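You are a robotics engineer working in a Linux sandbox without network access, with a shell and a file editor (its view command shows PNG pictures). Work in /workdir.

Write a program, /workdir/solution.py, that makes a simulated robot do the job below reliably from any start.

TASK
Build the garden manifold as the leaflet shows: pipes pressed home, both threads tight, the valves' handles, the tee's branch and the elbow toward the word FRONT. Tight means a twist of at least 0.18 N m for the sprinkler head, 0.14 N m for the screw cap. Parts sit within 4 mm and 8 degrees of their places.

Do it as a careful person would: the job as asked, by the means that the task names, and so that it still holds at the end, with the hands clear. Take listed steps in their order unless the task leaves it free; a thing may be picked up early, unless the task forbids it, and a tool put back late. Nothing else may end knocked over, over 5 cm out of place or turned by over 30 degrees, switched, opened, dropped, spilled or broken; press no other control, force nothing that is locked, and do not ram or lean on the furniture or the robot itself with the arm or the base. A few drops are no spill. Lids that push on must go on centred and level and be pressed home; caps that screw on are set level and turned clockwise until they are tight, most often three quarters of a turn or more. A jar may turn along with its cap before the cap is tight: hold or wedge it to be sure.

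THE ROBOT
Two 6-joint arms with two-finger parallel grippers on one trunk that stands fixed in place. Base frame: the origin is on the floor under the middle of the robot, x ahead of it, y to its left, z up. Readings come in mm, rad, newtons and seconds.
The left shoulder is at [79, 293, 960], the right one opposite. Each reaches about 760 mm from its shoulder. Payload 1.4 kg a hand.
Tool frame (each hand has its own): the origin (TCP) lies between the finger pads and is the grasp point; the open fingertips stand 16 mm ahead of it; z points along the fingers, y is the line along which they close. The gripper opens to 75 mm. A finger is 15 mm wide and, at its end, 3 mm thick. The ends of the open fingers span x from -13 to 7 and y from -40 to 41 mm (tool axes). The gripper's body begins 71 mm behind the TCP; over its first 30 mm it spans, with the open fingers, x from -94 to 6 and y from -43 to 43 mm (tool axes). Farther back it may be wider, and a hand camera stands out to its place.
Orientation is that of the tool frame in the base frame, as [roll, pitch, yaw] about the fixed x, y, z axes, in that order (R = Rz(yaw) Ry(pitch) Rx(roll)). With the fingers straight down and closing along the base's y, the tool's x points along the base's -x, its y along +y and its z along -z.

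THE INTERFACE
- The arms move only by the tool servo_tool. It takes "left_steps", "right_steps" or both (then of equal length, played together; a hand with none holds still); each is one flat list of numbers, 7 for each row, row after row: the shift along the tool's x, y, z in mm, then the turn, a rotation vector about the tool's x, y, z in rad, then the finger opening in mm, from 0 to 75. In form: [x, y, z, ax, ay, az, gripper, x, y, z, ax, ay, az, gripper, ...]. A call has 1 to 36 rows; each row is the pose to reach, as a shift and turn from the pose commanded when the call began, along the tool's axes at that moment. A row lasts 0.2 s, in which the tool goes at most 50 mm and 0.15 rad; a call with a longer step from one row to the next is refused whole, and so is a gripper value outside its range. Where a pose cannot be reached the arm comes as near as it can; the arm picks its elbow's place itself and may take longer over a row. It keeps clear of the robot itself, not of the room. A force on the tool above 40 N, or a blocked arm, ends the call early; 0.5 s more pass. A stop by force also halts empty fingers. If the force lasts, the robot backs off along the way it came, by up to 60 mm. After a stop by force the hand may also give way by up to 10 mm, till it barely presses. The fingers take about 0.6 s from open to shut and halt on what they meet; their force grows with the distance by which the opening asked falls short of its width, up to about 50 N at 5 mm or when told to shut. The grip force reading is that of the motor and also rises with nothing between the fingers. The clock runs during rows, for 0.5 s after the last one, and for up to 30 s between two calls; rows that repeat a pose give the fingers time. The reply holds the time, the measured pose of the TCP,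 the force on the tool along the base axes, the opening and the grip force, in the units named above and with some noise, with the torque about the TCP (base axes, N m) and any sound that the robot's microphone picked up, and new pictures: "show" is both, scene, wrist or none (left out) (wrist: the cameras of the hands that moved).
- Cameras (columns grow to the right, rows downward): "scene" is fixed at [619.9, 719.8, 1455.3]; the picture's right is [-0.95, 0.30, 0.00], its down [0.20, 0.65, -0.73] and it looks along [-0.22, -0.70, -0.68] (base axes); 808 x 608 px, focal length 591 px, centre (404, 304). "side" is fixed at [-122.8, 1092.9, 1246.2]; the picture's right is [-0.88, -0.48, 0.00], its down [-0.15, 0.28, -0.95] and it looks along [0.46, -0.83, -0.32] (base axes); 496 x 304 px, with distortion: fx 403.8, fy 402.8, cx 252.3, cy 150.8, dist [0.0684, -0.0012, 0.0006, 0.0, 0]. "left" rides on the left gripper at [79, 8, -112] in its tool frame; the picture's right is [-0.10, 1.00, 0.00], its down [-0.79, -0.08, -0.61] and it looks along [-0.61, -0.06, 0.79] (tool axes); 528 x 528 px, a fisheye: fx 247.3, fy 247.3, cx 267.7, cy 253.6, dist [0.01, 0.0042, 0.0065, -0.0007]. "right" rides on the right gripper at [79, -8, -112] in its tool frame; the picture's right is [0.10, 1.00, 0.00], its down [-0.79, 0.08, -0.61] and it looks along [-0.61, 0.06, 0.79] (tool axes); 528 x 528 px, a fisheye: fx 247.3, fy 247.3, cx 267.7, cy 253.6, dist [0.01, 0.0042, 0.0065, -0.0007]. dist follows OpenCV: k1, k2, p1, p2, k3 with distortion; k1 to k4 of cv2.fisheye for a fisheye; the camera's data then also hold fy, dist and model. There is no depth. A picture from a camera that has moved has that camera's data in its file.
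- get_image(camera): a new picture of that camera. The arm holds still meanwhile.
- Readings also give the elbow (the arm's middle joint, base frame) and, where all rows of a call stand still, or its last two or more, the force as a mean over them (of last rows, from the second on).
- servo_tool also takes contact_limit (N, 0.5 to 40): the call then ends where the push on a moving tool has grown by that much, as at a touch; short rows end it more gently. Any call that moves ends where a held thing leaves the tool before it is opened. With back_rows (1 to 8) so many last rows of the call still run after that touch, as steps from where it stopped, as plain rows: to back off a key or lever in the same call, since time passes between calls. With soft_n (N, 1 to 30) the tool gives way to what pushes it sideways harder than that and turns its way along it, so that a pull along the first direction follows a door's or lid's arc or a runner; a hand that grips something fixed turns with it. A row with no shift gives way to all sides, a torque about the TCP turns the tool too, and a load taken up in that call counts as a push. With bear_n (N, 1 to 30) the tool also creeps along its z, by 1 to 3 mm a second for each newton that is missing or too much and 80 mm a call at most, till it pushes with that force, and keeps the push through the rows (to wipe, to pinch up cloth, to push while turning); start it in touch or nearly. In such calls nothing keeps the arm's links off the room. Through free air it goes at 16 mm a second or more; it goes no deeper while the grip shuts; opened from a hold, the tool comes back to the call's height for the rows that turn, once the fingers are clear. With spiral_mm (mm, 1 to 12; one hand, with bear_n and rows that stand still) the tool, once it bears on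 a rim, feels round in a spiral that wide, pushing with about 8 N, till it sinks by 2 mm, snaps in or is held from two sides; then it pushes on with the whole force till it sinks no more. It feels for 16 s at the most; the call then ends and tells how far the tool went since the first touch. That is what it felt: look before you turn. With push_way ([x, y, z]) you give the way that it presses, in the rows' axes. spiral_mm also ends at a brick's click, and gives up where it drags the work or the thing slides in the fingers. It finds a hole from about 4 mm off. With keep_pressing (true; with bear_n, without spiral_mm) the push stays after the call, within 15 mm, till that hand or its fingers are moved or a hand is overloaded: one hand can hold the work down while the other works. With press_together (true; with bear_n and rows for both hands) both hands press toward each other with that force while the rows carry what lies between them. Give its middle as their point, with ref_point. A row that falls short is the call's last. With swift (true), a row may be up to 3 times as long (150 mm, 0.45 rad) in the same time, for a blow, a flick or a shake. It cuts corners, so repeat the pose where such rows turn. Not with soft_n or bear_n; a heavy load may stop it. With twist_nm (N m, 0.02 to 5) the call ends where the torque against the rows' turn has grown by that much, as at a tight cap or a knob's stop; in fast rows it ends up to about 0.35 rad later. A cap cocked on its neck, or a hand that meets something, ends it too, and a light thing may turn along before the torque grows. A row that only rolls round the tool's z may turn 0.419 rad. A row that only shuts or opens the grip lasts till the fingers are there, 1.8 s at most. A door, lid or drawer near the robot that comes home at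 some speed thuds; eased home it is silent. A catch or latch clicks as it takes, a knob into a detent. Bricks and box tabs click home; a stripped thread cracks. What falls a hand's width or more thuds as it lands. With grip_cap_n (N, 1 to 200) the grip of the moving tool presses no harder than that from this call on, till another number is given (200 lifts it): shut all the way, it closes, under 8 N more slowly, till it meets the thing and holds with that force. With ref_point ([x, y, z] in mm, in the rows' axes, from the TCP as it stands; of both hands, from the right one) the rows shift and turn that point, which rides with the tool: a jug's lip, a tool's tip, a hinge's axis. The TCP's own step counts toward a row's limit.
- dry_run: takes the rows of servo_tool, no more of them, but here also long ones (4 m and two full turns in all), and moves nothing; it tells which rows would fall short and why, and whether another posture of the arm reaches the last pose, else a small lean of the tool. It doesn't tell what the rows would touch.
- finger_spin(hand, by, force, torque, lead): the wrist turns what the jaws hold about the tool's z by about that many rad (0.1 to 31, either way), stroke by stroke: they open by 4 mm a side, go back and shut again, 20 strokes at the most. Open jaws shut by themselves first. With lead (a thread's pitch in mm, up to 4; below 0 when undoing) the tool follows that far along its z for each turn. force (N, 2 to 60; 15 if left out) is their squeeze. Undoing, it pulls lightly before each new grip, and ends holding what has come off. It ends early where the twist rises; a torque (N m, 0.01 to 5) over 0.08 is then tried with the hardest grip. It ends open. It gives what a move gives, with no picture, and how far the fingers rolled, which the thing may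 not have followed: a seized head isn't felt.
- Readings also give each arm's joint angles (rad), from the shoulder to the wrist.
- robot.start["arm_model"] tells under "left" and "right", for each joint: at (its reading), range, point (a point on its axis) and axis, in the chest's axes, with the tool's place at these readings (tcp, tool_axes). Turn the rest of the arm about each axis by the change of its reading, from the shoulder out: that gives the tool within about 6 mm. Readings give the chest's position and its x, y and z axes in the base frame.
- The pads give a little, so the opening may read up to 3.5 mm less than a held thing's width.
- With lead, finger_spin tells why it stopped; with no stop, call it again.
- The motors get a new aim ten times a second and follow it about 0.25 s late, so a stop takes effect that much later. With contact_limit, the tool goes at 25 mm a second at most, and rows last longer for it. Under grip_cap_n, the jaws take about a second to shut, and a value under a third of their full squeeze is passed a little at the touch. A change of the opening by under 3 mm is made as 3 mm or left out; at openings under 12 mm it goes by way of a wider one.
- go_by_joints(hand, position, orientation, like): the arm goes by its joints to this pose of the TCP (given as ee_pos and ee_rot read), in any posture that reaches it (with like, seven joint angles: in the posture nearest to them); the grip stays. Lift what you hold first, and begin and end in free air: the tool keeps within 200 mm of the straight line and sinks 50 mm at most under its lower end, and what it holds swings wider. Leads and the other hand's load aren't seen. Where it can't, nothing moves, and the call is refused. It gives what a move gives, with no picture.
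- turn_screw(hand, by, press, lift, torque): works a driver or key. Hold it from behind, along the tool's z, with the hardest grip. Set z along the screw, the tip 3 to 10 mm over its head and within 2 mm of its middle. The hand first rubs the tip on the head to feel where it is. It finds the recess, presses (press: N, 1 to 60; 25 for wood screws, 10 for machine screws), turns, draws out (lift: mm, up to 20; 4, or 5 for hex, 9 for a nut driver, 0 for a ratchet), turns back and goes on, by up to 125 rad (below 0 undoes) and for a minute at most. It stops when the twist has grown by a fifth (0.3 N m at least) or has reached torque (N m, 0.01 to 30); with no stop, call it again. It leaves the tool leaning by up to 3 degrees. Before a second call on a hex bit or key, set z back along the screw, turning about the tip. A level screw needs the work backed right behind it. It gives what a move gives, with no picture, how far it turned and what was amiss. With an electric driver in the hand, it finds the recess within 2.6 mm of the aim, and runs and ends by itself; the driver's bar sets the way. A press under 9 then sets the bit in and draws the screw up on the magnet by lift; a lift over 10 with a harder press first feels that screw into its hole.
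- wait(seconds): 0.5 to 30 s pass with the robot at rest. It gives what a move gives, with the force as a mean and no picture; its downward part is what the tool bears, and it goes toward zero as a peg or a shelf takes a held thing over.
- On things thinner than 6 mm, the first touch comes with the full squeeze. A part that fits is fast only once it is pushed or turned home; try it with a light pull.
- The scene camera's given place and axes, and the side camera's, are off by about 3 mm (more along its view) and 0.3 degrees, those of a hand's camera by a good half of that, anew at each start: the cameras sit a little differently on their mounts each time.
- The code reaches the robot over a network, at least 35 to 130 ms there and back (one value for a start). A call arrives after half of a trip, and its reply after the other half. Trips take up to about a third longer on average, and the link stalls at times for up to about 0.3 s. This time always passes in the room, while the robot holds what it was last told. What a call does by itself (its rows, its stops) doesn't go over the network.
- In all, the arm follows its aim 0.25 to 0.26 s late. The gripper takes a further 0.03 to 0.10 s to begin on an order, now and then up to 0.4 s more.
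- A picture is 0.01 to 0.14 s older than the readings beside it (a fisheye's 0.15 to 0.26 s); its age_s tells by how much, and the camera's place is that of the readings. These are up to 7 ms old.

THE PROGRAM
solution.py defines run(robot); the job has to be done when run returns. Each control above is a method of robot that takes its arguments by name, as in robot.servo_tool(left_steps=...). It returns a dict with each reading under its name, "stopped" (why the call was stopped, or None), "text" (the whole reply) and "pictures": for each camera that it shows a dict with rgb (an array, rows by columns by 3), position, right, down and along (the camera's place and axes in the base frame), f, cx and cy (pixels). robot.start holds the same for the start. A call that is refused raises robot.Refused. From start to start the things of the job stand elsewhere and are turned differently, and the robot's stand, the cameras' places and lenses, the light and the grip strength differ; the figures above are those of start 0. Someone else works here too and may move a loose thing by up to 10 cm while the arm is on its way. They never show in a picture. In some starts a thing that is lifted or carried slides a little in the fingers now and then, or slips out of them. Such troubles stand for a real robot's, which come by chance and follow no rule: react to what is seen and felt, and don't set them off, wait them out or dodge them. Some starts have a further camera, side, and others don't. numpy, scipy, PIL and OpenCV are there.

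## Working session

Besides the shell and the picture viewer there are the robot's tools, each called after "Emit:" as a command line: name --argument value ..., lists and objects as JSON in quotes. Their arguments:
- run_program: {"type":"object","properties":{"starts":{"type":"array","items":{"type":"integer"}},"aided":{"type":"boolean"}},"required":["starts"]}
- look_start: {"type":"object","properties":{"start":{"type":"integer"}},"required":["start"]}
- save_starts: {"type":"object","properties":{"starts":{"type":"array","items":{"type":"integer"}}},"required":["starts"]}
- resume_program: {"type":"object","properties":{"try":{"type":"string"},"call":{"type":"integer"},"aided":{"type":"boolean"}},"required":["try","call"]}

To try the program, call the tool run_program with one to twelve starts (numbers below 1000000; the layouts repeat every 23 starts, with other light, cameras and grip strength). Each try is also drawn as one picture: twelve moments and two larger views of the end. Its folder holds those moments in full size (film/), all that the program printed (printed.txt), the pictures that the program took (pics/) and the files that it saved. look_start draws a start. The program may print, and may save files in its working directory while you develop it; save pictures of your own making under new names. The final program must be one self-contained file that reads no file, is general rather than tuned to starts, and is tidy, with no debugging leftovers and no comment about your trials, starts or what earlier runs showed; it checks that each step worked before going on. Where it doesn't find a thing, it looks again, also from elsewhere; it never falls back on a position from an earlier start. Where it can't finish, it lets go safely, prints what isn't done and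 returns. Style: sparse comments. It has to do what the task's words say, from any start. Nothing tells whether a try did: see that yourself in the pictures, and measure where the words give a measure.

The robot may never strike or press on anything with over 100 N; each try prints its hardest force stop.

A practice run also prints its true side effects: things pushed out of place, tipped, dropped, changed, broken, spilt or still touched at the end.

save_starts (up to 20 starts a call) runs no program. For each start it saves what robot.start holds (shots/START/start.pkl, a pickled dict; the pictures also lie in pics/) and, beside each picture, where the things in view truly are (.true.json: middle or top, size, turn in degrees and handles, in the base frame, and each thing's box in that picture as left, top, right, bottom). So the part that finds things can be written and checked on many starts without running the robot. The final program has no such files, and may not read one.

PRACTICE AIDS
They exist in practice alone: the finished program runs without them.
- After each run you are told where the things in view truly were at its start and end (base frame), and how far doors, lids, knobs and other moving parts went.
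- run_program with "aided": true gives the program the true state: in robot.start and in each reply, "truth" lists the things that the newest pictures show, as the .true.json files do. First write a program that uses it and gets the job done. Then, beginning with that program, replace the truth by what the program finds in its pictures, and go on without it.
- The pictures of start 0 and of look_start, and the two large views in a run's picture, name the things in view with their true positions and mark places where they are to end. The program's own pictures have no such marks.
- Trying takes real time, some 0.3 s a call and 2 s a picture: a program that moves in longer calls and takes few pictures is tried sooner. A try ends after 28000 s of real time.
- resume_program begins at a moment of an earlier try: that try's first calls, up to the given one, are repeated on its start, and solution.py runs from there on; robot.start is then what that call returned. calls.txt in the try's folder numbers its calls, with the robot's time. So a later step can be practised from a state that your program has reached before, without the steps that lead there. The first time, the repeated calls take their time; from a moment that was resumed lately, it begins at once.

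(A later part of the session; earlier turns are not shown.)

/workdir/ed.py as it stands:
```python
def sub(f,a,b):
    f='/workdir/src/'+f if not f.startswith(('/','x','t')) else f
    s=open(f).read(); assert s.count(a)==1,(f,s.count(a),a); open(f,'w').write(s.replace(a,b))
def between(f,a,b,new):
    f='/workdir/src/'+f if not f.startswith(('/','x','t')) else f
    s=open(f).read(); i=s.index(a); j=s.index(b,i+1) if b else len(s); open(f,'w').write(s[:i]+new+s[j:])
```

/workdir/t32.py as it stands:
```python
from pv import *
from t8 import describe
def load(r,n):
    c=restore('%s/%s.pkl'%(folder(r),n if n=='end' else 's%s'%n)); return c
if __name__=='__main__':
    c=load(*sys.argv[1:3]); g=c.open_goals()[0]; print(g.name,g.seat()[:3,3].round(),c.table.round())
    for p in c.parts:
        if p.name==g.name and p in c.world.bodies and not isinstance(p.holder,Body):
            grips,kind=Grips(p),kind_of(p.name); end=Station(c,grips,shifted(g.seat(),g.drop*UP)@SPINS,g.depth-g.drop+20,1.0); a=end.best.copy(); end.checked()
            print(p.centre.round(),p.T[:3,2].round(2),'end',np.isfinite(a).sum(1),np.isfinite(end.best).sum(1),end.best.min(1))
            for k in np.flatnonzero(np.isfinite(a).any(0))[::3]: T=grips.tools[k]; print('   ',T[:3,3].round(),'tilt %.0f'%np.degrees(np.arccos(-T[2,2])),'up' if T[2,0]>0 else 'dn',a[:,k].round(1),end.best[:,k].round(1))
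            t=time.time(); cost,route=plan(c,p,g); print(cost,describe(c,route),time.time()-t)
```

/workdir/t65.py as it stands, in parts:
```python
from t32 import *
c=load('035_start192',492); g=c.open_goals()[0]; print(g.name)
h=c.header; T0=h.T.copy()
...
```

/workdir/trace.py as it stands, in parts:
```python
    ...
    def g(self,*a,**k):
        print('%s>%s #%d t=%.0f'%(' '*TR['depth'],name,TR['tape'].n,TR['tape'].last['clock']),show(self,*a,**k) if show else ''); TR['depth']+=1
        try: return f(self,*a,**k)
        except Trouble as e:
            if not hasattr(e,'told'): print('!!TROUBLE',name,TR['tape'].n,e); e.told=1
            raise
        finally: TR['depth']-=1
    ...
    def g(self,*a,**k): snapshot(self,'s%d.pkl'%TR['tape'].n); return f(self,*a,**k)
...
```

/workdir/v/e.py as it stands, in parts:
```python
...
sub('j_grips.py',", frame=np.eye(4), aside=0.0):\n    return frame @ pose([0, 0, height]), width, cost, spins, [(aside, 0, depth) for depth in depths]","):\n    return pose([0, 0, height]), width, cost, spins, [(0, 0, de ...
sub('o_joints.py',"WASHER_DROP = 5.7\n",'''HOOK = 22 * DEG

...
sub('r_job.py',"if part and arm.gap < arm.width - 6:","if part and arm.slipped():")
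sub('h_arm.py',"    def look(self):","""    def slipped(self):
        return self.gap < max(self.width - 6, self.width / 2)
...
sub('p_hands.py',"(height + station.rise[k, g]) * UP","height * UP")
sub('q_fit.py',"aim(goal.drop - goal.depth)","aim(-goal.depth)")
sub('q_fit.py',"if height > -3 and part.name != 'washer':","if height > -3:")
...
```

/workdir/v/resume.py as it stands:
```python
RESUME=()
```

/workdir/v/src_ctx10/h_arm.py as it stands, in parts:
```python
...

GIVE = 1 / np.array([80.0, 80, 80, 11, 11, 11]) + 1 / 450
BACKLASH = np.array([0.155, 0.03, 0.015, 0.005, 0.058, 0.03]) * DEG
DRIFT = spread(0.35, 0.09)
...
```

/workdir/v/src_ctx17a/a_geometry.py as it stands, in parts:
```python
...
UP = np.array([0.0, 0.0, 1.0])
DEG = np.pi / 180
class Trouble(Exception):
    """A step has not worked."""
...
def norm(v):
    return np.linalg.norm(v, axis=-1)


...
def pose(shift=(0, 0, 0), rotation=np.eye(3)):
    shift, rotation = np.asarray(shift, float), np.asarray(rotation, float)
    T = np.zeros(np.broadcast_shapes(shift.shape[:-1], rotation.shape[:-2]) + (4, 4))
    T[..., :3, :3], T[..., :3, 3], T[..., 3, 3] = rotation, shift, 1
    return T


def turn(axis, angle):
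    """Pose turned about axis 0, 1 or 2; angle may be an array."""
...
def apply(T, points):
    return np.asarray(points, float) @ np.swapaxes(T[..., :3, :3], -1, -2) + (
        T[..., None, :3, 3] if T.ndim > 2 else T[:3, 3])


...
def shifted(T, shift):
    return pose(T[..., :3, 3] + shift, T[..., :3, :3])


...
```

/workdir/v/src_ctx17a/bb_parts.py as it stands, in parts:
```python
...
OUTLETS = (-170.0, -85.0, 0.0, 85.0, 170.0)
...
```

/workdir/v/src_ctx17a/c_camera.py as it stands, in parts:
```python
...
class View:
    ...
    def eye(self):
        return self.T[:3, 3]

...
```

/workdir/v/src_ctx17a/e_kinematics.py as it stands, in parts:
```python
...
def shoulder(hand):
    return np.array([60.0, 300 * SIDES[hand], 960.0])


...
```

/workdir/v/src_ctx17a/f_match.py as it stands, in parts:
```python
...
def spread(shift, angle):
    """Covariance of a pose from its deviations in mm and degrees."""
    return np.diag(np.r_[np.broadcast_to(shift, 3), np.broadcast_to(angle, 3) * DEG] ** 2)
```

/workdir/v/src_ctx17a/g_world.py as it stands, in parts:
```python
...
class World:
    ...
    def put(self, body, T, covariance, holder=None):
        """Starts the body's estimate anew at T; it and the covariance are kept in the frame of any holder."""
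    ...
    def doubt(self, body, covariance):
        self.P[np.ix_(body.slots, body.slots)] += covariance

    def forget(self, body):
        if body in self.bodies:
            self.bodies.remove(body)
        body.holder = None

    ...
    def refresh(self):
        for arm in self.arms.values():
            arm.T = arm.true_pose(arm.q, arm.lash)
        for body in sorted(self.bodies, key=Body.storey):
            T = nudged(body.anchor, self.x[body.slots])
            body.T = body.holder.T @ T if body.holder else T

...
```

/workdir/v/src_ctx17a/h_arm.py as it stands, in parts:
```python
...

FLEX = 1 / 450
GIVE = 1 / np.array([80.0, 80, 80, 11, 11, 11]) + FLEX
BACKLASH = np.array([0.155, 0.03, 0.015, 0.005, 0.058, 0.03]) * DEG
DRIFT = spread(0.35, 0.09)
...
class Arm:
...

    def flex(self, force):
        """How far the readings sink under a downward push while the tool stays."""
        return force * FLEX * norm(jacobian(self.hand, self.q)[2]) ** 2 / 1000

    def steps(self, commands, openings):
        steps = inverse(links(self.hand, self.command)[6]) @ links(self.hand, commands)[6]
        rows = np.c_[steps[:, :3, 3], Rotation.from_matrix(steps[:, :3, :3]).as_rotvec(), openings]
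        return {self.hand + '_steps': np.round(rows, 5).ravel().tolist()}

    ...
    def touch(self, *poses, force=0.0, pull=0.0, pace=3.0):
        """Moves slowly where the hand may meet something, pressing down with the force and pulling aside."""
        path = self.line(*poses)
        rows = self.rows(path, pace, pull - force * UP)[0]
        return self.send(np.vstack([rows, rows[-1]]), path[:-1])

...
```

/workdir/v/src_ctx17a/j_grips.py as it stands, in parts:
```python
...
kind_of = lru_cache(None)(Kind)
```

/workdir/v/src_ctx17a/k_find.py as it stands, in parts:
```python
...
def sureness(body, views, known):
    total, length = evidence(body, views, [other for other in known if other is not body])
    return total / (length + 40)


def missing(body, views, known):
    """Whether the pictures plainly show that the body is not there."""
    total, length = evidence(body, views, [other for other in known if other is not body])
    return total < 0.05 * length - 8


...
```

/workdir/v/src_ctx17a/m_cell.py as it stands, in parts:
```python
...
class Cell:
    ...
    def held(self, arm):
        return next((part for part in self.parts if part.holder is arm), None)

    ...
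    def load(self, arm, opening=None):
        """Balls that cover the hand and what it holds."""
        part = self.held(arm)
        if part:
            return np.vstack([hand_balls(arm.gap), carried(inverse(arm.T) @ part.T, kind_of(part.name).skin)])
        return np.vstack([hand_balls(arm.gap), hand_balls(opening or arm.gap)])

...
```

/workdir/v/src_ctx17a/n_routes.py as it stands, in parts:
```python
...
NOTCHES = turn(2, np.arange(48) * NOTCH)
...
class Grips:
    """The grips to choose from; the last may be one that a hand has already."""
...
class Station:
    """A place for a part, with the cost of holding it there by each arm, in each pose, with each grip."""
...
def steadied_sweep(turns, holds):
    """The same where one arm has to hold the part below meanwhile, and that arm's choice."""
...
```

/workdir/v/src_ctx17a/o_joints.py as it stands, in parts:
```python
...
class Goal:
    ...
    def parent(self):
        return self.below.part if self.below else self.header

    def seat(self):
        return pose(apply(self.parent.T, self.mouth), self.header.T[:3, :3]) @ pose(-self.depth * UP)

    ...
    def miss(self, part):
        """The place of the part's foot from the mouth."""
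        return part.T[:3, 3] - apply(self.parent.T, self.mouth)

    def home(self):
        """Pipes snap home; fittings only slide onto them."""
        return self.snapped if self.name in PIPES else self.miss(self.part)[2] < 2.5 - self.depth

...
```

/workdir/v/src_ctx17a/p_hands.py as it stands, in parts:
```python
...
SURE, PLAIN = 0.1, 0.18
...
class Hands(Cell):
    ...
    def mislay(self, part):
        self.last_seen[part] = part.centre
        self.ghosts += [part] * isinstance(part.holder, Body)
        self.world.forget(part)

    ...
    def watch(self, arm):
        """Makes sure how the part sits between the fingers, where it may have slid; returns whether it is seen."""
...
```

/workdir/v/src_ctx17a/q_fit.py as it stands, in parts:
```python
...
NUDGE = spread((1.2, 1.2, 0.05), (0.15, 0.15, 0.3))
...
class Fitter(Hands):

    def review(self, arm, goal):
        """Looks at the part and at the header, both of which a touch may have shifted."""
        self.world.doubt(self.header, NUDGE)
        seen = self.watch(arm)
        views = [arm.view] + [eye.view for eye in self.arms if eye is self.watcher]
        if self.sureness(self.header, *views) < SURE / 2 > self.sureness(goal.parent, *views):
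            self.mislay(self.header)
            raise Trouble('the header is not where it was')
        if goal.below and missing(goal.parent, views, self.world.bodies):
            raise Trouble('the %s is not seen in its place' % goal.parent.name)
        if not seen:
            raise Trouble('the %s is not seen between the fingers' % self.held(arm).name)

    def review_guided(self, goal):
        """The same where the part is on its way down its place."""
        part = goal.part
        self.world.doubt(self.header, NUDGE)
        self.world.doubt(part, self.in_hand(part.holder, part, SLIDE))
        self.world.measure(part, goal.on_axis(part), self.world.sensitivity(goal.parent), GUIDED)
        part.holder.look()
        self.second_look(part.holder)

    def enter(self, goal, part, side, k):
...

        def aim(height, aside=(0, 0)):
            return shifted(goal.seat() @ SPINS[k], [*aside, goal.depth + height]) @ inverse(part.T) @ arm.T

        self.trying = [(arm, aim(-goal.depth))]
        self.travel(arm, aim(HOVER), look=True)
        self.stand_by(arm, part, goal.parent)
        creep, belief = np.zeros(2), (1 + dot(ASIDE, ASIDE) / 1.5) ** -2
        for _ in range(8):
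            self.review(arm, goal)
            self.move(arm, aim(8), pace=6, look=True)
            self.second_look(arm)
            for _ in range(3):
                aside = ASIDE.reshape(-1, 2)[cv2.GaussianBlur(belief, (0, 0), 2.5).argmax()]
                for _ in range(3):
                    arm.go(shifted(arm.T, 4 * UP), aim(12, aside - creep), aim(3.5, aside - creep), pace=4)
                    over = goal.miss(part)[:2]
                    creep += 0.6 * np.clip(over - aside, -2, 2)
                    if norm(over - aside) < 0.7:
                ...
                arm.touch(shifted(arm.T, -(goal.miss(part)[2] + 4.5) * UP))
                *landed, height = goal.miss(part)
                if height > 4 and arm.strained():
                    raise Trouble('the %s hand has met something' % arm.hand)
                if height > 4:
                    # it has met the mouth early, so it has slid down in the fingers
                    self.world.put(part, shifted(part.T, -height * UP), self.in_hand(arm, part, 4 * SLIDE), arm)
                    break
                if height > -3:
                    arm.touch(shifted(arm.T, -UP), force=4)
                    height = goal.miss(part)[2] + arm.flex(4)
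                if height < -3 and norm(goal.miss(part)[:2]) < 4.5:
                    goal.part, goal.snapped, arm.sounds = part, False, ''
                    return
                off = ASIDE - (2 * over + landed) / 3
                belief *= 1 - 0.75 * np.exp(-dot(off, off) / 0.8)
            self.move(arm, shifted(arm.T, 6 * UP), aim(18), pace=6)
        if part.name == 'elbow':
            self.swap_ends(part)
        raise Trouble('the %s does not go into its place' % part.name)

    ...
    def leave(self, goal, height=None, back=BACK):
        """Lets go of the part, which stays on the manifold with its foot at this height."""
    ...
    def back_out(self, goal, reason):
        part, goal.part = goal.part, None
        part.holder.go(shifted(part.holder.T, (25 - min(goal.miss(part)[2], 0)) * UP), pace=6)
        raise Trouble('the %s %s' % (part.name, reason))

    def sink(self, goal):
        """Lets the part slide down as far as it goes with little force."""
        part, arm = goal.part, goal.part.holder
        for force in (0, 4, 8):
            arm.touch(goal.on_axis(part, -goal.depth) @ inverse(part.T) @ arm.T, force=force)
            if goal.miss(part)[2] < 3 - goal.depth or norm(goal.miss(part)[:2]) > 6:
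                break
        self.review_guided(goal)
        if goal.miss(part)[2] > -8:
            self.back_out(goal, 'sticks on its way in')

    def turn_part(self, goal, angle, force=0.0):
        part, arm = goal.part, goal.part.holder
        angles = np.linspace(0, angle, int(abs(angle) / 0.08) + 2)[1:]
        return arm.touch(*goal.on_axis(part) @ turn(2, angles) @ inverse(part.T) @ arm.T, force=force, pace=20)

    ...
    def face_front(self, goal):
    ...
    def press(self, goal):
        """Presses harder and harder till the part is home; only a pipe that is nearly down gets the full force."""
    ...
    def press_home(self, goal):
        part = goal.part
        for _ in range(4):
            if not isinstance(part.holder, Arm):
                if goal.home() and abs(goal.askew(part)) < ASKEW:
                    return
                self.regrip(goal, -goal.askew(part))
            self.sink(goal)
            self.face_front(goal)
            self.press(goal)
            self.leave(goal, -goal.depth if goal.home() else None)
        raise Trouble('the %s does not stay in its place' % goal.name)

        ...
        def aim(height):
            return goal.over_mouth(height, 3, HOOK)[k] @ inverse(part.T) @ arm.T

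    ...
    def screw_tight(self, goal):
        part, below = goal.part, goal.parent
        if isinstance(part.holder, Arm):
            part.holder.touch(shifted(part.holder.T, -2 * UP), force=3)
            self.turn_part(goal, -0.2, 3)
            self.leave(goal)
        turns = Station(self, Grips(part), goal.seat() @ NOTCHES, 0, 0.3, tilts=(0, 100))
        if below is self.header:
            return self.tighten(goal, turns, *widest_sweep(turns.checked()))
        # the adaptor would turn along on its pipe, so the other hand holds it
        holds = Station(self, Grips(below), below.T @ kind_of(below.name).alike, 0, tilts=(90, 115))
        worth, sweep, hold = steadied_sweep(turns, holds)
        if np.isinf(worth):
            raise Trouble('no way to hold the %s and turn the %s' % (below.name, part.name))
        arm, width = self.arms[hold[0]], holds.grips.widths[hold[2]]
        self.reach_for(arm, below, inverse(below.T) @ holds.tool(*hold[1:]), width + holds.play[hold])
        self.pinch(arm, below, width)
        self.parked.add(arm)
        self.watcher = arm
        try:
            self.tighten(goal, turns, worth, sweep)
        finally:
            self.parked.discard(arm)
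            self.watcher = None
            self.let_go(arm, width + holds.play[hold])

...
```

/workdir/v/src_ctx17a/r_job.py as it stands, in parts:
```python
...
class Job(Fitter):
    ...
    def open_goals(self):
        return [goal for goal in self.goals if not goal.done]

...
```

```bash
cd /workdir; cat > e1.py <<'EOF'
from ed import *
between('h_arm.py','    def flex(self, force):','    def steps(','')
sub('h_arm.py','''FLEX = 1 / 450
GIVE = 1 / np.array([80.0, 80, 80, 11, 11, 11]) + FLEX
''','''GIVE = 1 / np.array([80.0, 80, 80, 11, 11, 11]) + 1 / 450
''')
between('q_fit.py','    def review(self, arm, goal):','    def review_guided','''    def review(self, arm, goal, untouched=True):
        """Looks at the part and at the header, both of which a touch may have shifted."""
        self.world.doubt(self.header, NUDGE)
        seen = self.watch(arm)
        views = [arm.view] + [eye.view for eye in self.arms if eye is self.watcher]
        if self.sureness(self.header, *views) < SURE / 2 > self.sureness(goal.parent, *views):
            self.mislay(self.header)
            raise Trouble('the header is not where it was')
        # once touched, a loose part below may hang on this one till that is lowered again
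        if untouched and goal.below and missing(goal.parent, views, self.world.bodies):
            raise Trouble('the %s is not seen in its place' % goal.parent.name)
        if not seen:
            raise Trouble('the %s is not seen between the fingers' % self.held(arm).name)

''')
sub('q_fit.py','''        for _ in range(8):
            self.review(arm, goal)
''','''        for attempt in range(8):
            self.review(arm, goal, untouched=not attempt)
''')
sub('q_fit.py','''                if height > -3:
                    arm.touch(shifted(arm.T, -UP), force=4)
                    height = goal.miss(part)[2] + arm.flex(4)
''','''                for again in (False, True):
                    if height > -3 and not (again and arm.force[2] > 2.5):
                        arm.touch(shifted(arm.T, -UP), force=4)
                        height = goal.height(part)
''')
sub('q_fit.py',"shifted(arm.T, 6 * UP), aim(18), pace=6)","shifted(arm.T, 6 * UP), aim(12), pace=6)")
sub('o_joints.py','''    def home(self):''','''    def height(self, part):
        """The height of a held part's foot over the mouth; the readings sink a little under a push."""
        return self.miss(part)[2] + 0.25 * max(part.holder.force[2], 0)

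    def home(self):''')
sub('q_fit.py','''        """Lets the part slide down as far as it goes with little force."""''','''        """Lets the part slide down as far as it goes with little force; returns whether it has gone well in."""''')
sub('q_fit.py','''        if goal.miss(part)[2] > -8:
            self.back_out(goal, 'sticks on its way in')
''','''        if goal.miss(part)[2] > -4.5 or (goal.miss(part)[2] > -8 and norm(goal.miss(part)[:2]) > 2.5):
            self.back_out(goal, 'sticks on its way in')
        return goal.miss(part)[2] < -8
''')
sub('q_fit.py','''            self.sink(goal)
            self.face_front(goal)
            self.press(goal)
''','''            if self.sink(goal):
                self.face_front(goal)
                self.press(goal)
''')
sub('q_fit.py','''            self.turn_part(goal, -0.2, 3)
            self.leave(goal)
''','''            self.turn_part(goal, -0.2, 3)
            self.review_guided(goal)
            if goal.miss(part)[2] > -2.5:
                self.back_out(goal, 'has not caught on the thread')
            self.leave(goal)
''')
EOF
python e1.py; cat t64.py; ./lg.sh 035_start205 0 9999 "sink|TROUBLE|back_out" | head -40
```

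```text
import re,glob,sys,collections,numpy as np
H=collections.defaultdict(list)
for f in sorted(glob.glob('runs/03[45]_*/out.txt')):
    name=None; L=[l for l in open(f)]
    for i,l in enumerate(L):
        m=re.match(r'>install.*== (.*)',l.strip())
        if m: name=m[1]
        g=lambda l: re.search(r'(\d+)[lr] touch<enter .*F\(\S+ \S+ (\S+)\).* miss\((\S+) (\S+) (\S+)\)',l)
        a,b=g(L[i-1]),g(l)
        if a and b: H['thread' if name in('screw cap','sprinkler head') else 'pipe' if 'pipe' in name else 'fit'].append((float(a[5]),float(b[5]),float(b[2]),L[i+1].lstrip().startswith(('>press','>screw')),f[5:17],a[1],name))
for k,v in H.items():
    A=np.array([x[:4] for x in v],float); print(k,len(A))
    for lo in np.arange(-9,2,1.):
        s=(A[:,1]>=lo)&(A[:,1]<lo+1)
        if s.any(): print('  %+.0f n%d acc%d  first %.1f  F %.1f'%(lo,s.sum(),A[s,3].sum(),A[s,0].mean(),A[s,2].mean()))
for k in ('pipe','fit'): print([x for x in H[k] if -5<x[1]<-3])
203l touch<sink g20.7 F(1 0 2) Tz-0.01 miss(0.2 -0.0 -21.3) lean0.4
204l review_guided<sink g20.7 F(1 -0 2) Tz0.00 miss(-0.2 0.1 -21.3) lean0.4 hand(1.6 0.0 10.3) s54 T(0.1 0.7 -0.2) t1 y-94.0 |63 T(0.8 1.1 0.3) t0 y-84.0
233l touch<sink g20.5 F(1 -0 2) Tz0.01 miss(-0.3 -0.4 -20.5) lean0.5
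234l review_guided<sink g20.5 F(-0 0 2) Tz0.00 miss(-0.1 0.0 -20.4) lean0.7 hand(-4.6 0.1 -5.6) s70 T(-0.1 0.2 -1.0) t0 y-169.0 |76 T(0.7 0.5 0.4) t0 y-84.0
259l touch<sink g20.7 F(0 -0 4) Tz-0.01 miss(-0.1 -0.2 -16.6) lean0.6
260l touch<sink g20.7 F(1 -1 8) Tz0.00 miss(-0.7 -0.3 -21.7) lean0.6
261l review_guided<sink g20.7 F(1 -1 7) Tz0.03 miss(-0.2 -0.0 -21.2) lean0.4 hand(0.0 -0.3 1.1) s41 T(0.8 0.2 -0.8) t1 y-138.0 |60 T(1.1 0.9 0.4) t0 y-84.0
290l touch<sink g20.5 F(-1 -1 2) Tz-0.05 miss(-0.0 -0.5 -21.2) lean0.6
291l review_guided<sink g20.5 F(0 -0 0) Tz0.02 miss(0.3 0.2 -22.0) lean0.8 hand(-17.7 -0.0 28.7) s86 T(-0.3 0.2 0.0) t179 y-170.0 |65 T(0.7 0.3 0.5) t0 y-84.0
323r touch<sink g30.2 F(-0 1 1) Tz0.01 miss(-0.1 -0.8 -21.2) lean0.4
324r review_guided<sink g30.2 F(1 1 0) Tz-0.02 miss(-0.2 -0.3 -21.4) lean0.3 hand(2.6 0.0 3.8) s47 |55
349r touch<sink g25.8 F(2 1 0) Tz0.02 miss(0.3 -0.5 -21.3) lean0.6 askew-0.2
350r review_guided<sink g25.8 F(1 1 -1) Tz-0.03 miss(-0.3 0.2 -21.3) lean0.6 askew-0.1 hand(18.0 3.8 33.1) s60 T(-2.1 1.1 0.1) t0 y-84.0 |48 T(0.5 1.1 0.4) t0 y-84.0
373r touch<sink g25.8 F(1 2 -0) Tz0.01 miss(0.0 -0.6 -21.6) lean0.8 askew0.0
374r review_guided<sink g25.8 F(1 1 0) Tz-0.02 miss(-0.2 -0.1 -22.1) lean0.7 askew0.1 hand(14.2 2.1 36.2) s53 T(-2.4 1.7 0.4) t1 y-83.0 |31 T(0.3 0.9 0.4) t0 y-84.0
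399r touch<sink g25.6 F(-0 -0 1) Tz0.02 miss(-0.7 -0.6 -21.8) lean0.7 askew-0.1
400r review_guided<sink g25.6 F(1 1 1) Tz0.02 miss(-0.4 0.1 -21.9) lean0.6 askew-0.1 hand(14.3 0.0 -2.6) s64 T(-0.9 0.9 0.0) t0 y-83.0 |68 T(0.4 0.6 0.4) t0 y-84.0
430r _go2<back_out g3.0 F(-2 -2 -1) Tz-0.03 miss(4.4 -3.1 26.4) lean9.1
!!TROUBLE seat_washer 430 the washer has not caught on the thread
685l touch<sink g20.7 F(2 -1 0) Tz-0.02 miss(0.1 -0.9 -20.6) lean0.5
686l review_guided<sink g20.7 F(3 -2 0) Tz0.01 miss(-0.0 -0.1 -20.8) lean0.1 hand(4.6 -0.2 19.2) s25 T(-122.1 270.1 -154.1) t0 y-84.0 |52 T(0.5 0.6 0.5) t0 y-84.0
716l touch<sink g20.7 F(-1 0 1) Tz-0.02 miss(0.1 -1.3 -18.9) lean0.6
717l touch<sink g20.7 F(2 -1 5) Tz0.02 miss(-0.4 -1.4 -23.1) lean0.7
718l review_guided<sink g20.7 F(1 -2 5) Tz0.01 miss(-0.2 -0.2 -23.1) lean1.0 hand(11.7 -0.2 16.3) s28 T(0.5 0.9 1.4) t1 y-94.0 |67 T(1.4 0.8 0.7) t0 y-84.0
745l touch<sink g20.9 F(0 -0 1) Tz0.05 miss(1.1 -0.6 -21.0) lean0.4
746l review_guided<sink g20.9 F(1 -0 0) Tz-0.01 miss(0.1 -0.0 -22.3) lean0.9 hand(9.8 -0.1 14.8) s53 T(-9.4 84.8 -35.8) t0 y-94.0 |73 T(0.6 0.2 0.7) t0 y-84.0
782r touch<sink g25.8 F(-0 1 5) Tz0.00 miss(2.1 1.3 -4.3) lean1.4
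783r touch<sink g25.8 F(-2 -2 10) Tz-0.01 miss(1.4 1.1 -6.6) lean1.3
784r touch<sink g25.8 F(-3 -2 14) Tz0.00 miss(0.9 0.6 -8.4) lean1.1
785r review_guided<sink g25.8 F(-2 -2 14) Tz0.01 miss(0.5 0.5 -5.5) lean1.1 hand(-4.9 -0.2 -3.4) s51 T(-1.5 1.5 1.0) t2 y-11.0 |63 T(1.4 1.2 0.8) t0 y-84.0
787r _go2<back_out g25.8 F(-1 -1 -2) Tz-0.02 miss(-0.3 0.5 18.3) lean1.3
!!TROUBLE press_home 787 the hose tail sticks on its way in
!!TROUBLE enter 798 the stub pipe is not seen in its place
!!TROUBLE enter 828 the stub pipe is not seen in its place
!!TROUBLE enter 837 the stub pipe is not seen in its place
!!TROUBLE enter 872 the stub pipe is not seen in its place
!!TROUBLE enter 881 the stub pipe is not seen in its place
!!TROUBLE enter 913 the stub pipe is not seen in its place
!!TROUBLE enter 924 the stub pipe is not seen in its place
!!TROUBLE enter 959 the stub pipe is not seen in its place
```

```bash
cd /workdir; sed -i 's/if goal.miss(part)\[2\] > -4.5 or/if goal.miss(part)[2] > -4 or/' src/q_fit.py; ./mk.sh harness.py v/resume.py trace.py; python - <<'EOF'
import json,glob,numpy as np
for s in range(23):
    f=glob.glob('/workdir/shots/%d/pics/*scene*.true.json'%s) or glob.glob('/workdir/shots/%d/**/*scene*.true.json'%s,recursive=True)
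    J=json.load(open(f[0])); J=J if isinstance(J,list) else J.get('things',J)
    if s==0: print([ (t['name']) for t in J]); print([t for t in J if 'header' in t['name'] or 'manifold' in t['name']])
EOF
```

```text
['manifold header', 'threaded adaptor', 'rubber washer', 'blue-handled stop valve', 'red-handled stop valve', 'banded tee', 'hose tail', 'spout elbow', 'stop end', 'long pipe', 'short pipe', 'short pipe', 'long pipe', 'sprinkler head', 'screw cap', 'stub pipe']
[{'name': 'manifold header', 'centre': [564.0, 48.0, 767.0], 'size': [460.0, 100.0, 94.0], 'yaw': -90.0, 'tilt': 0, 'foot_top_z': [720.0, 813.0], 'box': [265, 250, 380, 486]}]
```

```bash
cd /workdir; cat > t70.py <<'EOF'
from t32 import *
import json,glob
def truth(s):
    f=glob.glob('/workdir/shots/%d/**/*.true.json'%s,recursive=True); D={}
    for x in f:
        J=json.load(open(x)); J=J if isinstance(J,list) else J.get('things',J)
        for t in J: D.setdefault(t['name'],t)
    return D
if __name__=='__main__':
  for s in range(23):
    D=truth(s); t=D['manifold header']; T=pose([*t['centre'][:2],720])@turn(2,t['yaw']*DEG); p=apply(T,(OUTLETS[0],0,0))
    print(s,t['centre'][:2],t['yaw'],p[:2].round(),'r',[round(norm(p[:2]-shoulder(h)[:2])) for h in('left','right')],[(n,D[n]['centre'][:2],D[n]['size'][:2],D[n]['yaw']) for n in D if 'board' in n or 'tray' in n or 'leaflet' in n])
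EOF
python t70.py
```

```text
0 [564.0, 48.0] -90.0 [564. 218.] r [511, 723] []
1 [497.0, 64.0] -96.0 [515. 233.] r [460, 701] []
2 [464.0, -95.0] -92.0 [470.  75.] r [468, 556] []
3 [516.0, 11.0] -93.0 [525. 181.] r [480, 669] []
4 [533.0, 53.0] -91.0 [536. 223.] r [482, 707] []
5 [410.0, -53.0] 110.0 [ 468. -213.] r [655, 417] []
6 [418.0, -44.0] -86.0 [406. 126.] r [388, 549] []
7 [441.0, 121.0] -90.0 [441. 291.] r [381, 703] []
8 [509.0, 115.0] -95.0 [524. 284.] r [464, 746] []
9 [499.0, -37.0] -93.0 [508. 133.] r [478, 623] []
10 [520.0, -40.0] -90.0 [520. 130.] r [490, 630] []
11 [573.0, 5.0] -88.0 [567. 175.] r [522, 695] []
12 [450.0, -44.0] -97.0 [471. 125.] r [447, 591] []
13 [530.0, 102.0] -90.0 [530. 272.] r [471, 740] []
14 [520.0, -40.0] -90.0 [520. 130.] r [490, 630] []
15 [381.0, 65.0] 113.0 [447. -91.] r [551, 440] []
16 [570.0, 10.0] -90.0 [570. 180.] r [524, 700] []
17 [418.0, -41.0] -84.0 [400. 128.] r [381, 547] []
18 [540.0, 16.0] -90.0 [540. 186.] r [493, 683] []
19 [451.0, -87.0] -84.0 [433.  82.] r [432, 534] []
20 [497.0, 10.0] -88.0 [491. 180.] r [447, 645] []
21 [449.0, -43.0] -84.0 [431. 126.] r [410, 565] []
22 [506.0, 5.0] -84.0 [488. 174.] r [446, 639] []
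```

View /workdir/shots/8/pics/000_scene.png

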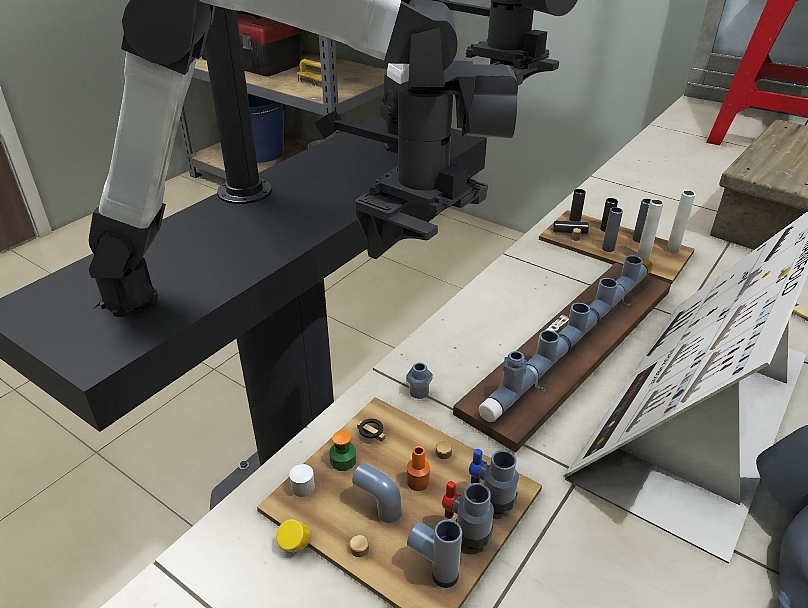

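```bash
cd /workdir; cat > t71.py <<'EOF'
from t70 import *
c=load('035_start192',492); g=c.open_goals()[0]; h=c.header; part,below=g.part,g.parent
for b in list(c.world.bodies):
    if b in c.parts and not b.holder: c.world.forget(b)
c.zones=c.zones[3:]
def worth(x,y,yaw):
    T=pose([0,0,720])@turn(2,yaw*DEG); T=shifted(T,np.r_[[x,y]-apply(T,(OUTLETS[0],0,0))[:2],0])
    c.world.put(h,T,spread(1,1)); c.world.refresh()
    turns=Station(c,Grips(part),g.seat()@NOTCHES,0,0.3,tilts=(0,100)); holds=Station(c,Grips(below),below.T@kind_of('adaptor').alike,0,tilts=(90,115))
    w,s,hd=steadied_sweep(turns,holds); return '%5.2f/%2d%s'%(w,s[3],'LR'[s[0]]) if s else '   -     '
ys=range(160,300,20) if sys.argv[1]=='a' else range(160,300,20)
for x in ((420,450,480) if sys.argv[1]=='a' else (510,540,570)):
    print(x,[worth(x,y,-90)+' r%d'%norm(np.array([x,y])-shoulder('right')[:2]) for y in ys],flush=True)
EOF
(timeout 550 python t71.py a > v/a.txt &  timeout 550 python t71.py b > v/b.txt; wait); cat v/a.txt v/b.txt
```

```text
420 [' 5.00/13R r584', ' 4.46/11R r600', ' 3.62/ 9R r616', ' 2.45/ 6R r632', ' 2.24/ 6R r648', ' 1.77/ 5R r665', ' 1.36/ 4R r682']
450 [' 3.91/10R r603', ' 3.55/ 9R r618', ' 2.59/ 7R r634', ' 2.30/ 6R r650', ' 1.91/ 5R r666', ' 1.39/ 4R r682', ' 0.92/ 3R r698']
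480 [' 3.02/ 8R r622', ' 2.58/ 7R r637', ' 2.36/ 7R r652', ' 2.02/ 6R r668', ' 1.53/ 5R r684', ' 0.96/ 3R r700', '   -      r716']
510 [' 2.29/ 7R r643', ' 2.33/ 7R r657', ' 2.00/ 6R r672', ' 1.61/ 5R r687', ' 0.92/ 3R r702', '   -      r718', '   -      r734']
540 [' 2.12/ 7R r664', ' 1.94/ 6R r678', ' 1.65/ 5R r693', ' 1.31/ 4R r707', ' 1.14/ 4R r722', ' 0.75/ 3R r737', ' 0.58/ 2R r752']
570 [' 1.89/ 7R r686', ' 1.91/ 6R r700', ' 1.62/ 5R r714', ' 1.22/ 4R r728', ' 1.01/ 4R r742', ' 0.78/ 4R r757', ' 0.37/ 2R r772']
```

```bash
cd /workdir; sed -n 1,91p src/a_geometry.py; sed -n 95,147p src/b_shapes.py; grep -n "def shoulder" -A4 src/*; grep -n "def leaning" -A5 src/*; cat harness.py | head -120
```

```text
import re
from contextlib import suppress
from copy import copy
from functools import lru_cache
from itertools import product

import cv2
import numpy as np
from scipy.linalg import block_diag
from scipy.sparse.csgraph import dijkstra
from scipy.spatial import ConvexHull
from scipy.spatial.transform import Rotation

UP = np.array([0.0, 0.0, 1.0])
DEG = np.pi / 180


class Trouble(Exception):
    """A step has not worked."""


class NoWay(Trouble):
    """An arm cannot get to a pose."""


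class Lost(Trouble):
    """A part is nowhere to be seen."""


# ---------------------------------------------------------------- rigid poses (4 x 4, mm)

def unit(v):
    v = np.asarray(v, float)
    return v / np.maximum(np.linalg.norm(v, axis=-1, keepdims=True), 1e-12)


def norm(v):
    return np.linalg.norm(v, axis=-1)


def dot(a, b):
    return np.einsum('...i,...i->...', a, b)


def wrap(angle):
    return (angle + np.pi) % (2 * np.pi) - np.pi


def pose(shift=(0, 0, 0), rotation=np.eye(3)):
    shift, rotation = np.asarray(shift, float), np.asarray(rotation, float)
    T = np.zeros(np.broadcast_shapes(shift.shape[:-1], rotation.shape[:-2]) + (4, 4))
    T[..., :3, :3], T[..., :3, 3], T[..., 3, 3] = rotation, shift, 1
    return T


def turn(axis, angle):
    """Pose turned about axis 0, 1 or 2; angle may be an array."""
    angle = np.asarray(angle, float)
    T = np.zeros(angle.shape + (4, 4)) + np.eye(4)
    i, j = (axis + 1) % 3, (axis + 2) % 3
    T[..., i, i] = T[..., j, j] = np.cos(angle)
    T[..., j, i], T[..., i, j] = np.sin(angle), -np.sin(angle)
    return T


def inverse(T):
    R = np.swapaxes(T[..., :3, :3], -1, -2)
    return pose(-(R @ T[..., :3, 3:])[..., 0], R)


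def apply(T, points):
    return np.asarray(points, float) @ np.swapaxes(T[..., :3, :3], -1, -2) + (
        T[..., None, :3, 3] if T.ndim > 2 else T[:3, 3])


def nudged(T, step):
    """T shifted by step[:3] and turned about its own origin by step[3:], in base axes."""
    return pose(T[..., :3, 3] + step[:3], Rotation.from_rotvec(step[3:]).as_matrix() @ T[..., :3, :3])


def offset(T, start):
    """The step that nudges start into T."""
    return np.r_[T[:3, 3] - start[:3, 3], Rotation.from_matrix(T[:3, :3] @ start[:3, :3].T).as_rotvec()]


def shifted(T, shift):
    return pose(T[..., :3, 3] + shift, T[..., :3, :3])


def angle_between(a, b):
    return np.arccos(np.clip(dot(unit(a), unit(b)), -1, 1))
        t = np.empty(len(ray))
        with np.errstate(all='ignore'):
            t[cone] = self.cast_cones(eye, rays[ray[cone]], hit[cone])
            planes = self.planes[hit[~cone] - len(self.a)]
            slope = dot(planes[..., :3], rays[ray[~cone], None]) + 1e-12
            cross = (planes[..., 3] - planes[..., :3] @ eye) / slope
            enter, leave = np.where(slope < 0, cross, -np.inf), np.where(slope > 0, cross, np.inf).min(1)
            t[~cone] = np.where((enter.max(1) < leave) & (enter.max(1) > 0), enter.max(1), np.inf)
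        order = np.argsort(-t)[np.count_nonzero(np.isinf(t)):]
        distance[ray[order]], solid[ray[order]] = t[order], hit[order]
        return distance, solid

    def cast_cones(self, eye, d, k):
        o, u, ra, rb, length = eye - self.a[k], self.axis[k], self.ra[k], self.rb[k], self.length[k]
        oz, dz, od, oo, slope = dot(o, u), dot(d, u), dot(o, d), dot(o, o), (rb - ra) / length
        r0 = ra + slope * oz
        a, b, c = 1 - dz * dz * (1 + slope * slope), od - oz * dz - slope * dz * r0, oo - oz * oz - r0 * r0
        t = (-b - np.sqrt(b * b - a * c)) / a
        z = oz + t * dz
        options = [np.where((z >= 0) & (z <= length) & (t > 0), t, np.inf)]
        for z, r in ((0, ra), (length, rb)):
            t = (z - oz) / dz
            options.append(np.where((oo + 2 * t * od + t * t - z * z <= r * r) & (t > 0), t, np.inf))
        return np.min(options, 0)

    def lines(self, eye, spacing):
        """Points and tangents on all rims and edges, and on the cones' flanks as seen from eye."""
        def divide(lengths):
            counts = np.round(lengths / spacing).astype(int)
            index = np.repeat(np.arange(len(counts)), counts)
            return index, ((np.arange(counts.sum()) - (np.cumsum(counts) - counts)[index] + 0.5)
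                           / counts[index])[:, None]

        other, b = np.cross(self.axis, self.side), self.a + self.axis * self.length[:, None]
        points, tangents, segments = [], [], [self.edges]
        for centre, r in ((self.a, self.ra), (b, self.rb)):
            k, s = divide(2 * np.pi * r)
            cos, sin = np.cos(2 * np.pi * s), np.sin(2 * np.pi * s)
            points.append(centre[k] + r[k, None] * (cos * self.side[k] + sin * other[k]))
            tangents.append(cos * other[k] - sin * self.side[k])
        if eye is not None:
            o = eye - self.a
            oz = dot(o, self.axis)
            out = o - oz[:, None] * self.axis
            cos = (self.ra + (self.rb - self.ra) / self.length * oz) / np.maximum(norm(out), 1e-6)
            seen, out = np.abs(cos) < 1, unit(out)
            for sign in (-1, 1):
                way = cos[:, None] * out + sign * np.sqrt(np.abs(1 - cos ** 2))[:, None] * np.cross(self.axis, out)
                segments.append(np.stack([self.a + self.ra[:, None] * way, b + self.rb[:, None] * way], 1)[seen])
        start, end = np.concatenate(segments).transpose(1, 0, 2)
        k, s = divide(norm(end - start))
        return (np.concatenate(points + [start[k] + s * (end - start)[k]]),
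                np.concatenate(tangents + [unit(end - start)[k]]))
src/e_kinematics.py:14:def shoulder(hand):
src/e_kinematics.py-15-    return np.array([60.0, 300 * SIDES[hand], 960.0])
src/e_kinematics.py-16-
src/e_kinematics.py-17-
src/e_kinematics.py-18-def links(hand, q):
src/e_kinematics.py:52:def leaning(heading, tilt):
src/e_kinematics.py-53-    """Tool pointing down, its fingers raised by tilt toward the heading."""
src/e_kinematics.py-54-    return turn(2, heading) @ turn(1, -np.asarray(tilt)) @ FINGERS_DOWN
import pickle,hashlib,glob,os,time,traceback,sys
np.set_printoptions(precision=2,suppress=True,linewidth=170)
def _strip(r):
    r=dict(r)
    if r.get('pictures'): r['pictures']={c:{**p,'rgb':hashlib.md5(np.ascontiguousarray(p['rgb']).tobytes()).hexdigest()} for c,p in r['pictures'].items()}
    return r
def load_tape(folder):
    log=pickle.load(open(folder+'/tape.pkl','rb'))
    if not os.path.exists(folder+'/hash.pkl'): pickle.dump({hashlib.md5(np.ascontiguousarray(cv2.imread(f)[:,:,::-1]).tobytes()).hexdigest():os.path.abspath(f) for f in glob.glob(folder+'/pics/*.png')},open(folder+'/hash.pkl','wb'))
    return log,pickle.load(open(folder+'/hash.pkl','rb'))
def fill(r,files): return _fill(r,files)
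def _fill(r,files):
    r=dict(r)
    if r.get('pictures'): r['pictures']={c:{**p,'rgb':np.ascontiguousarray(cv2.imread(files[p['rgb']])[:,:,::-1])} for c,p in r['pictures'].items()}
    return r
class TapeEnd(BaseException): pass
class Tape:
    def __init__(self,robot,n=0):
        self.robot=robot; self.n=n; self.Refused=robot.Refused; self.start=self.last=robot.start; self.log={n:['start',{},_strip(robot.start)]}
    def __getattr__(self,name):
        if name.startswith('_'): raise AttributeError(name)
        def call(**args):
            if self.last['clock']>globals().get('CLOCK',3900): raise TapeEnd
            self.n+=1
            try: r=getattr(self.robot,name)(**args)
            except self.Refused as x: self.log[self.n]=[name,args,str(x)]; raise
            self.log[self.n]=[name,args,_strip(r)]; self.last={**self.last,**r} if name!='dry_run' else self.last; return r
        return call
    def save(self): pickle.dump(self.log,open('tape.pkl','wb'))
class _P(pickle.Pickler):
    def persistent_id(s,o):
        if isinstance(o,type) and globals().get(o.__name__) is o: return ('c',o.__name__)
        if isinstance(o,Shape):
            for n,v in SHAPES.items():
                if v is o: return ('s',n)
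        if isinstance(o,Tape): return ('r',0)
        if isinstance(o,View): return ('v',0)
        if isinstance(o,Palette): return ('p',tuple(o.white))
def snapshot(job,f): _P(open(f,'wb')).dump(job)
def restore(f,robot=None):
    class U(pickle.Unpickler):
        def persistent_load(s,k): return {'c':lambda:globals()[k[1]],'s':lambda:SHAPES[k[1]],'r':lambda:robot,'v':lambda:None,'p':lambda:Palette(np.array(k[1]))}[k[0]]()
    return U(open(f,'rb')).load()
def said(r): return ' | '.join(l for l in r['text'].split('\n') if 'joints allow' not in l and not l.startswith(('left_','right_','clock','chest','truth','[','{',' ')))[:400]
_restore=restore
def restore(f,robot=None):
    j=_restore(f,robot)
    for k in ('trying','failed'): j.__dict__.setdefault(k,[])
    j.__dict__.setdefault('slant',0.3)
    for a in j.arms: a.__dict__.setdefault('leant',None)
    return j
```

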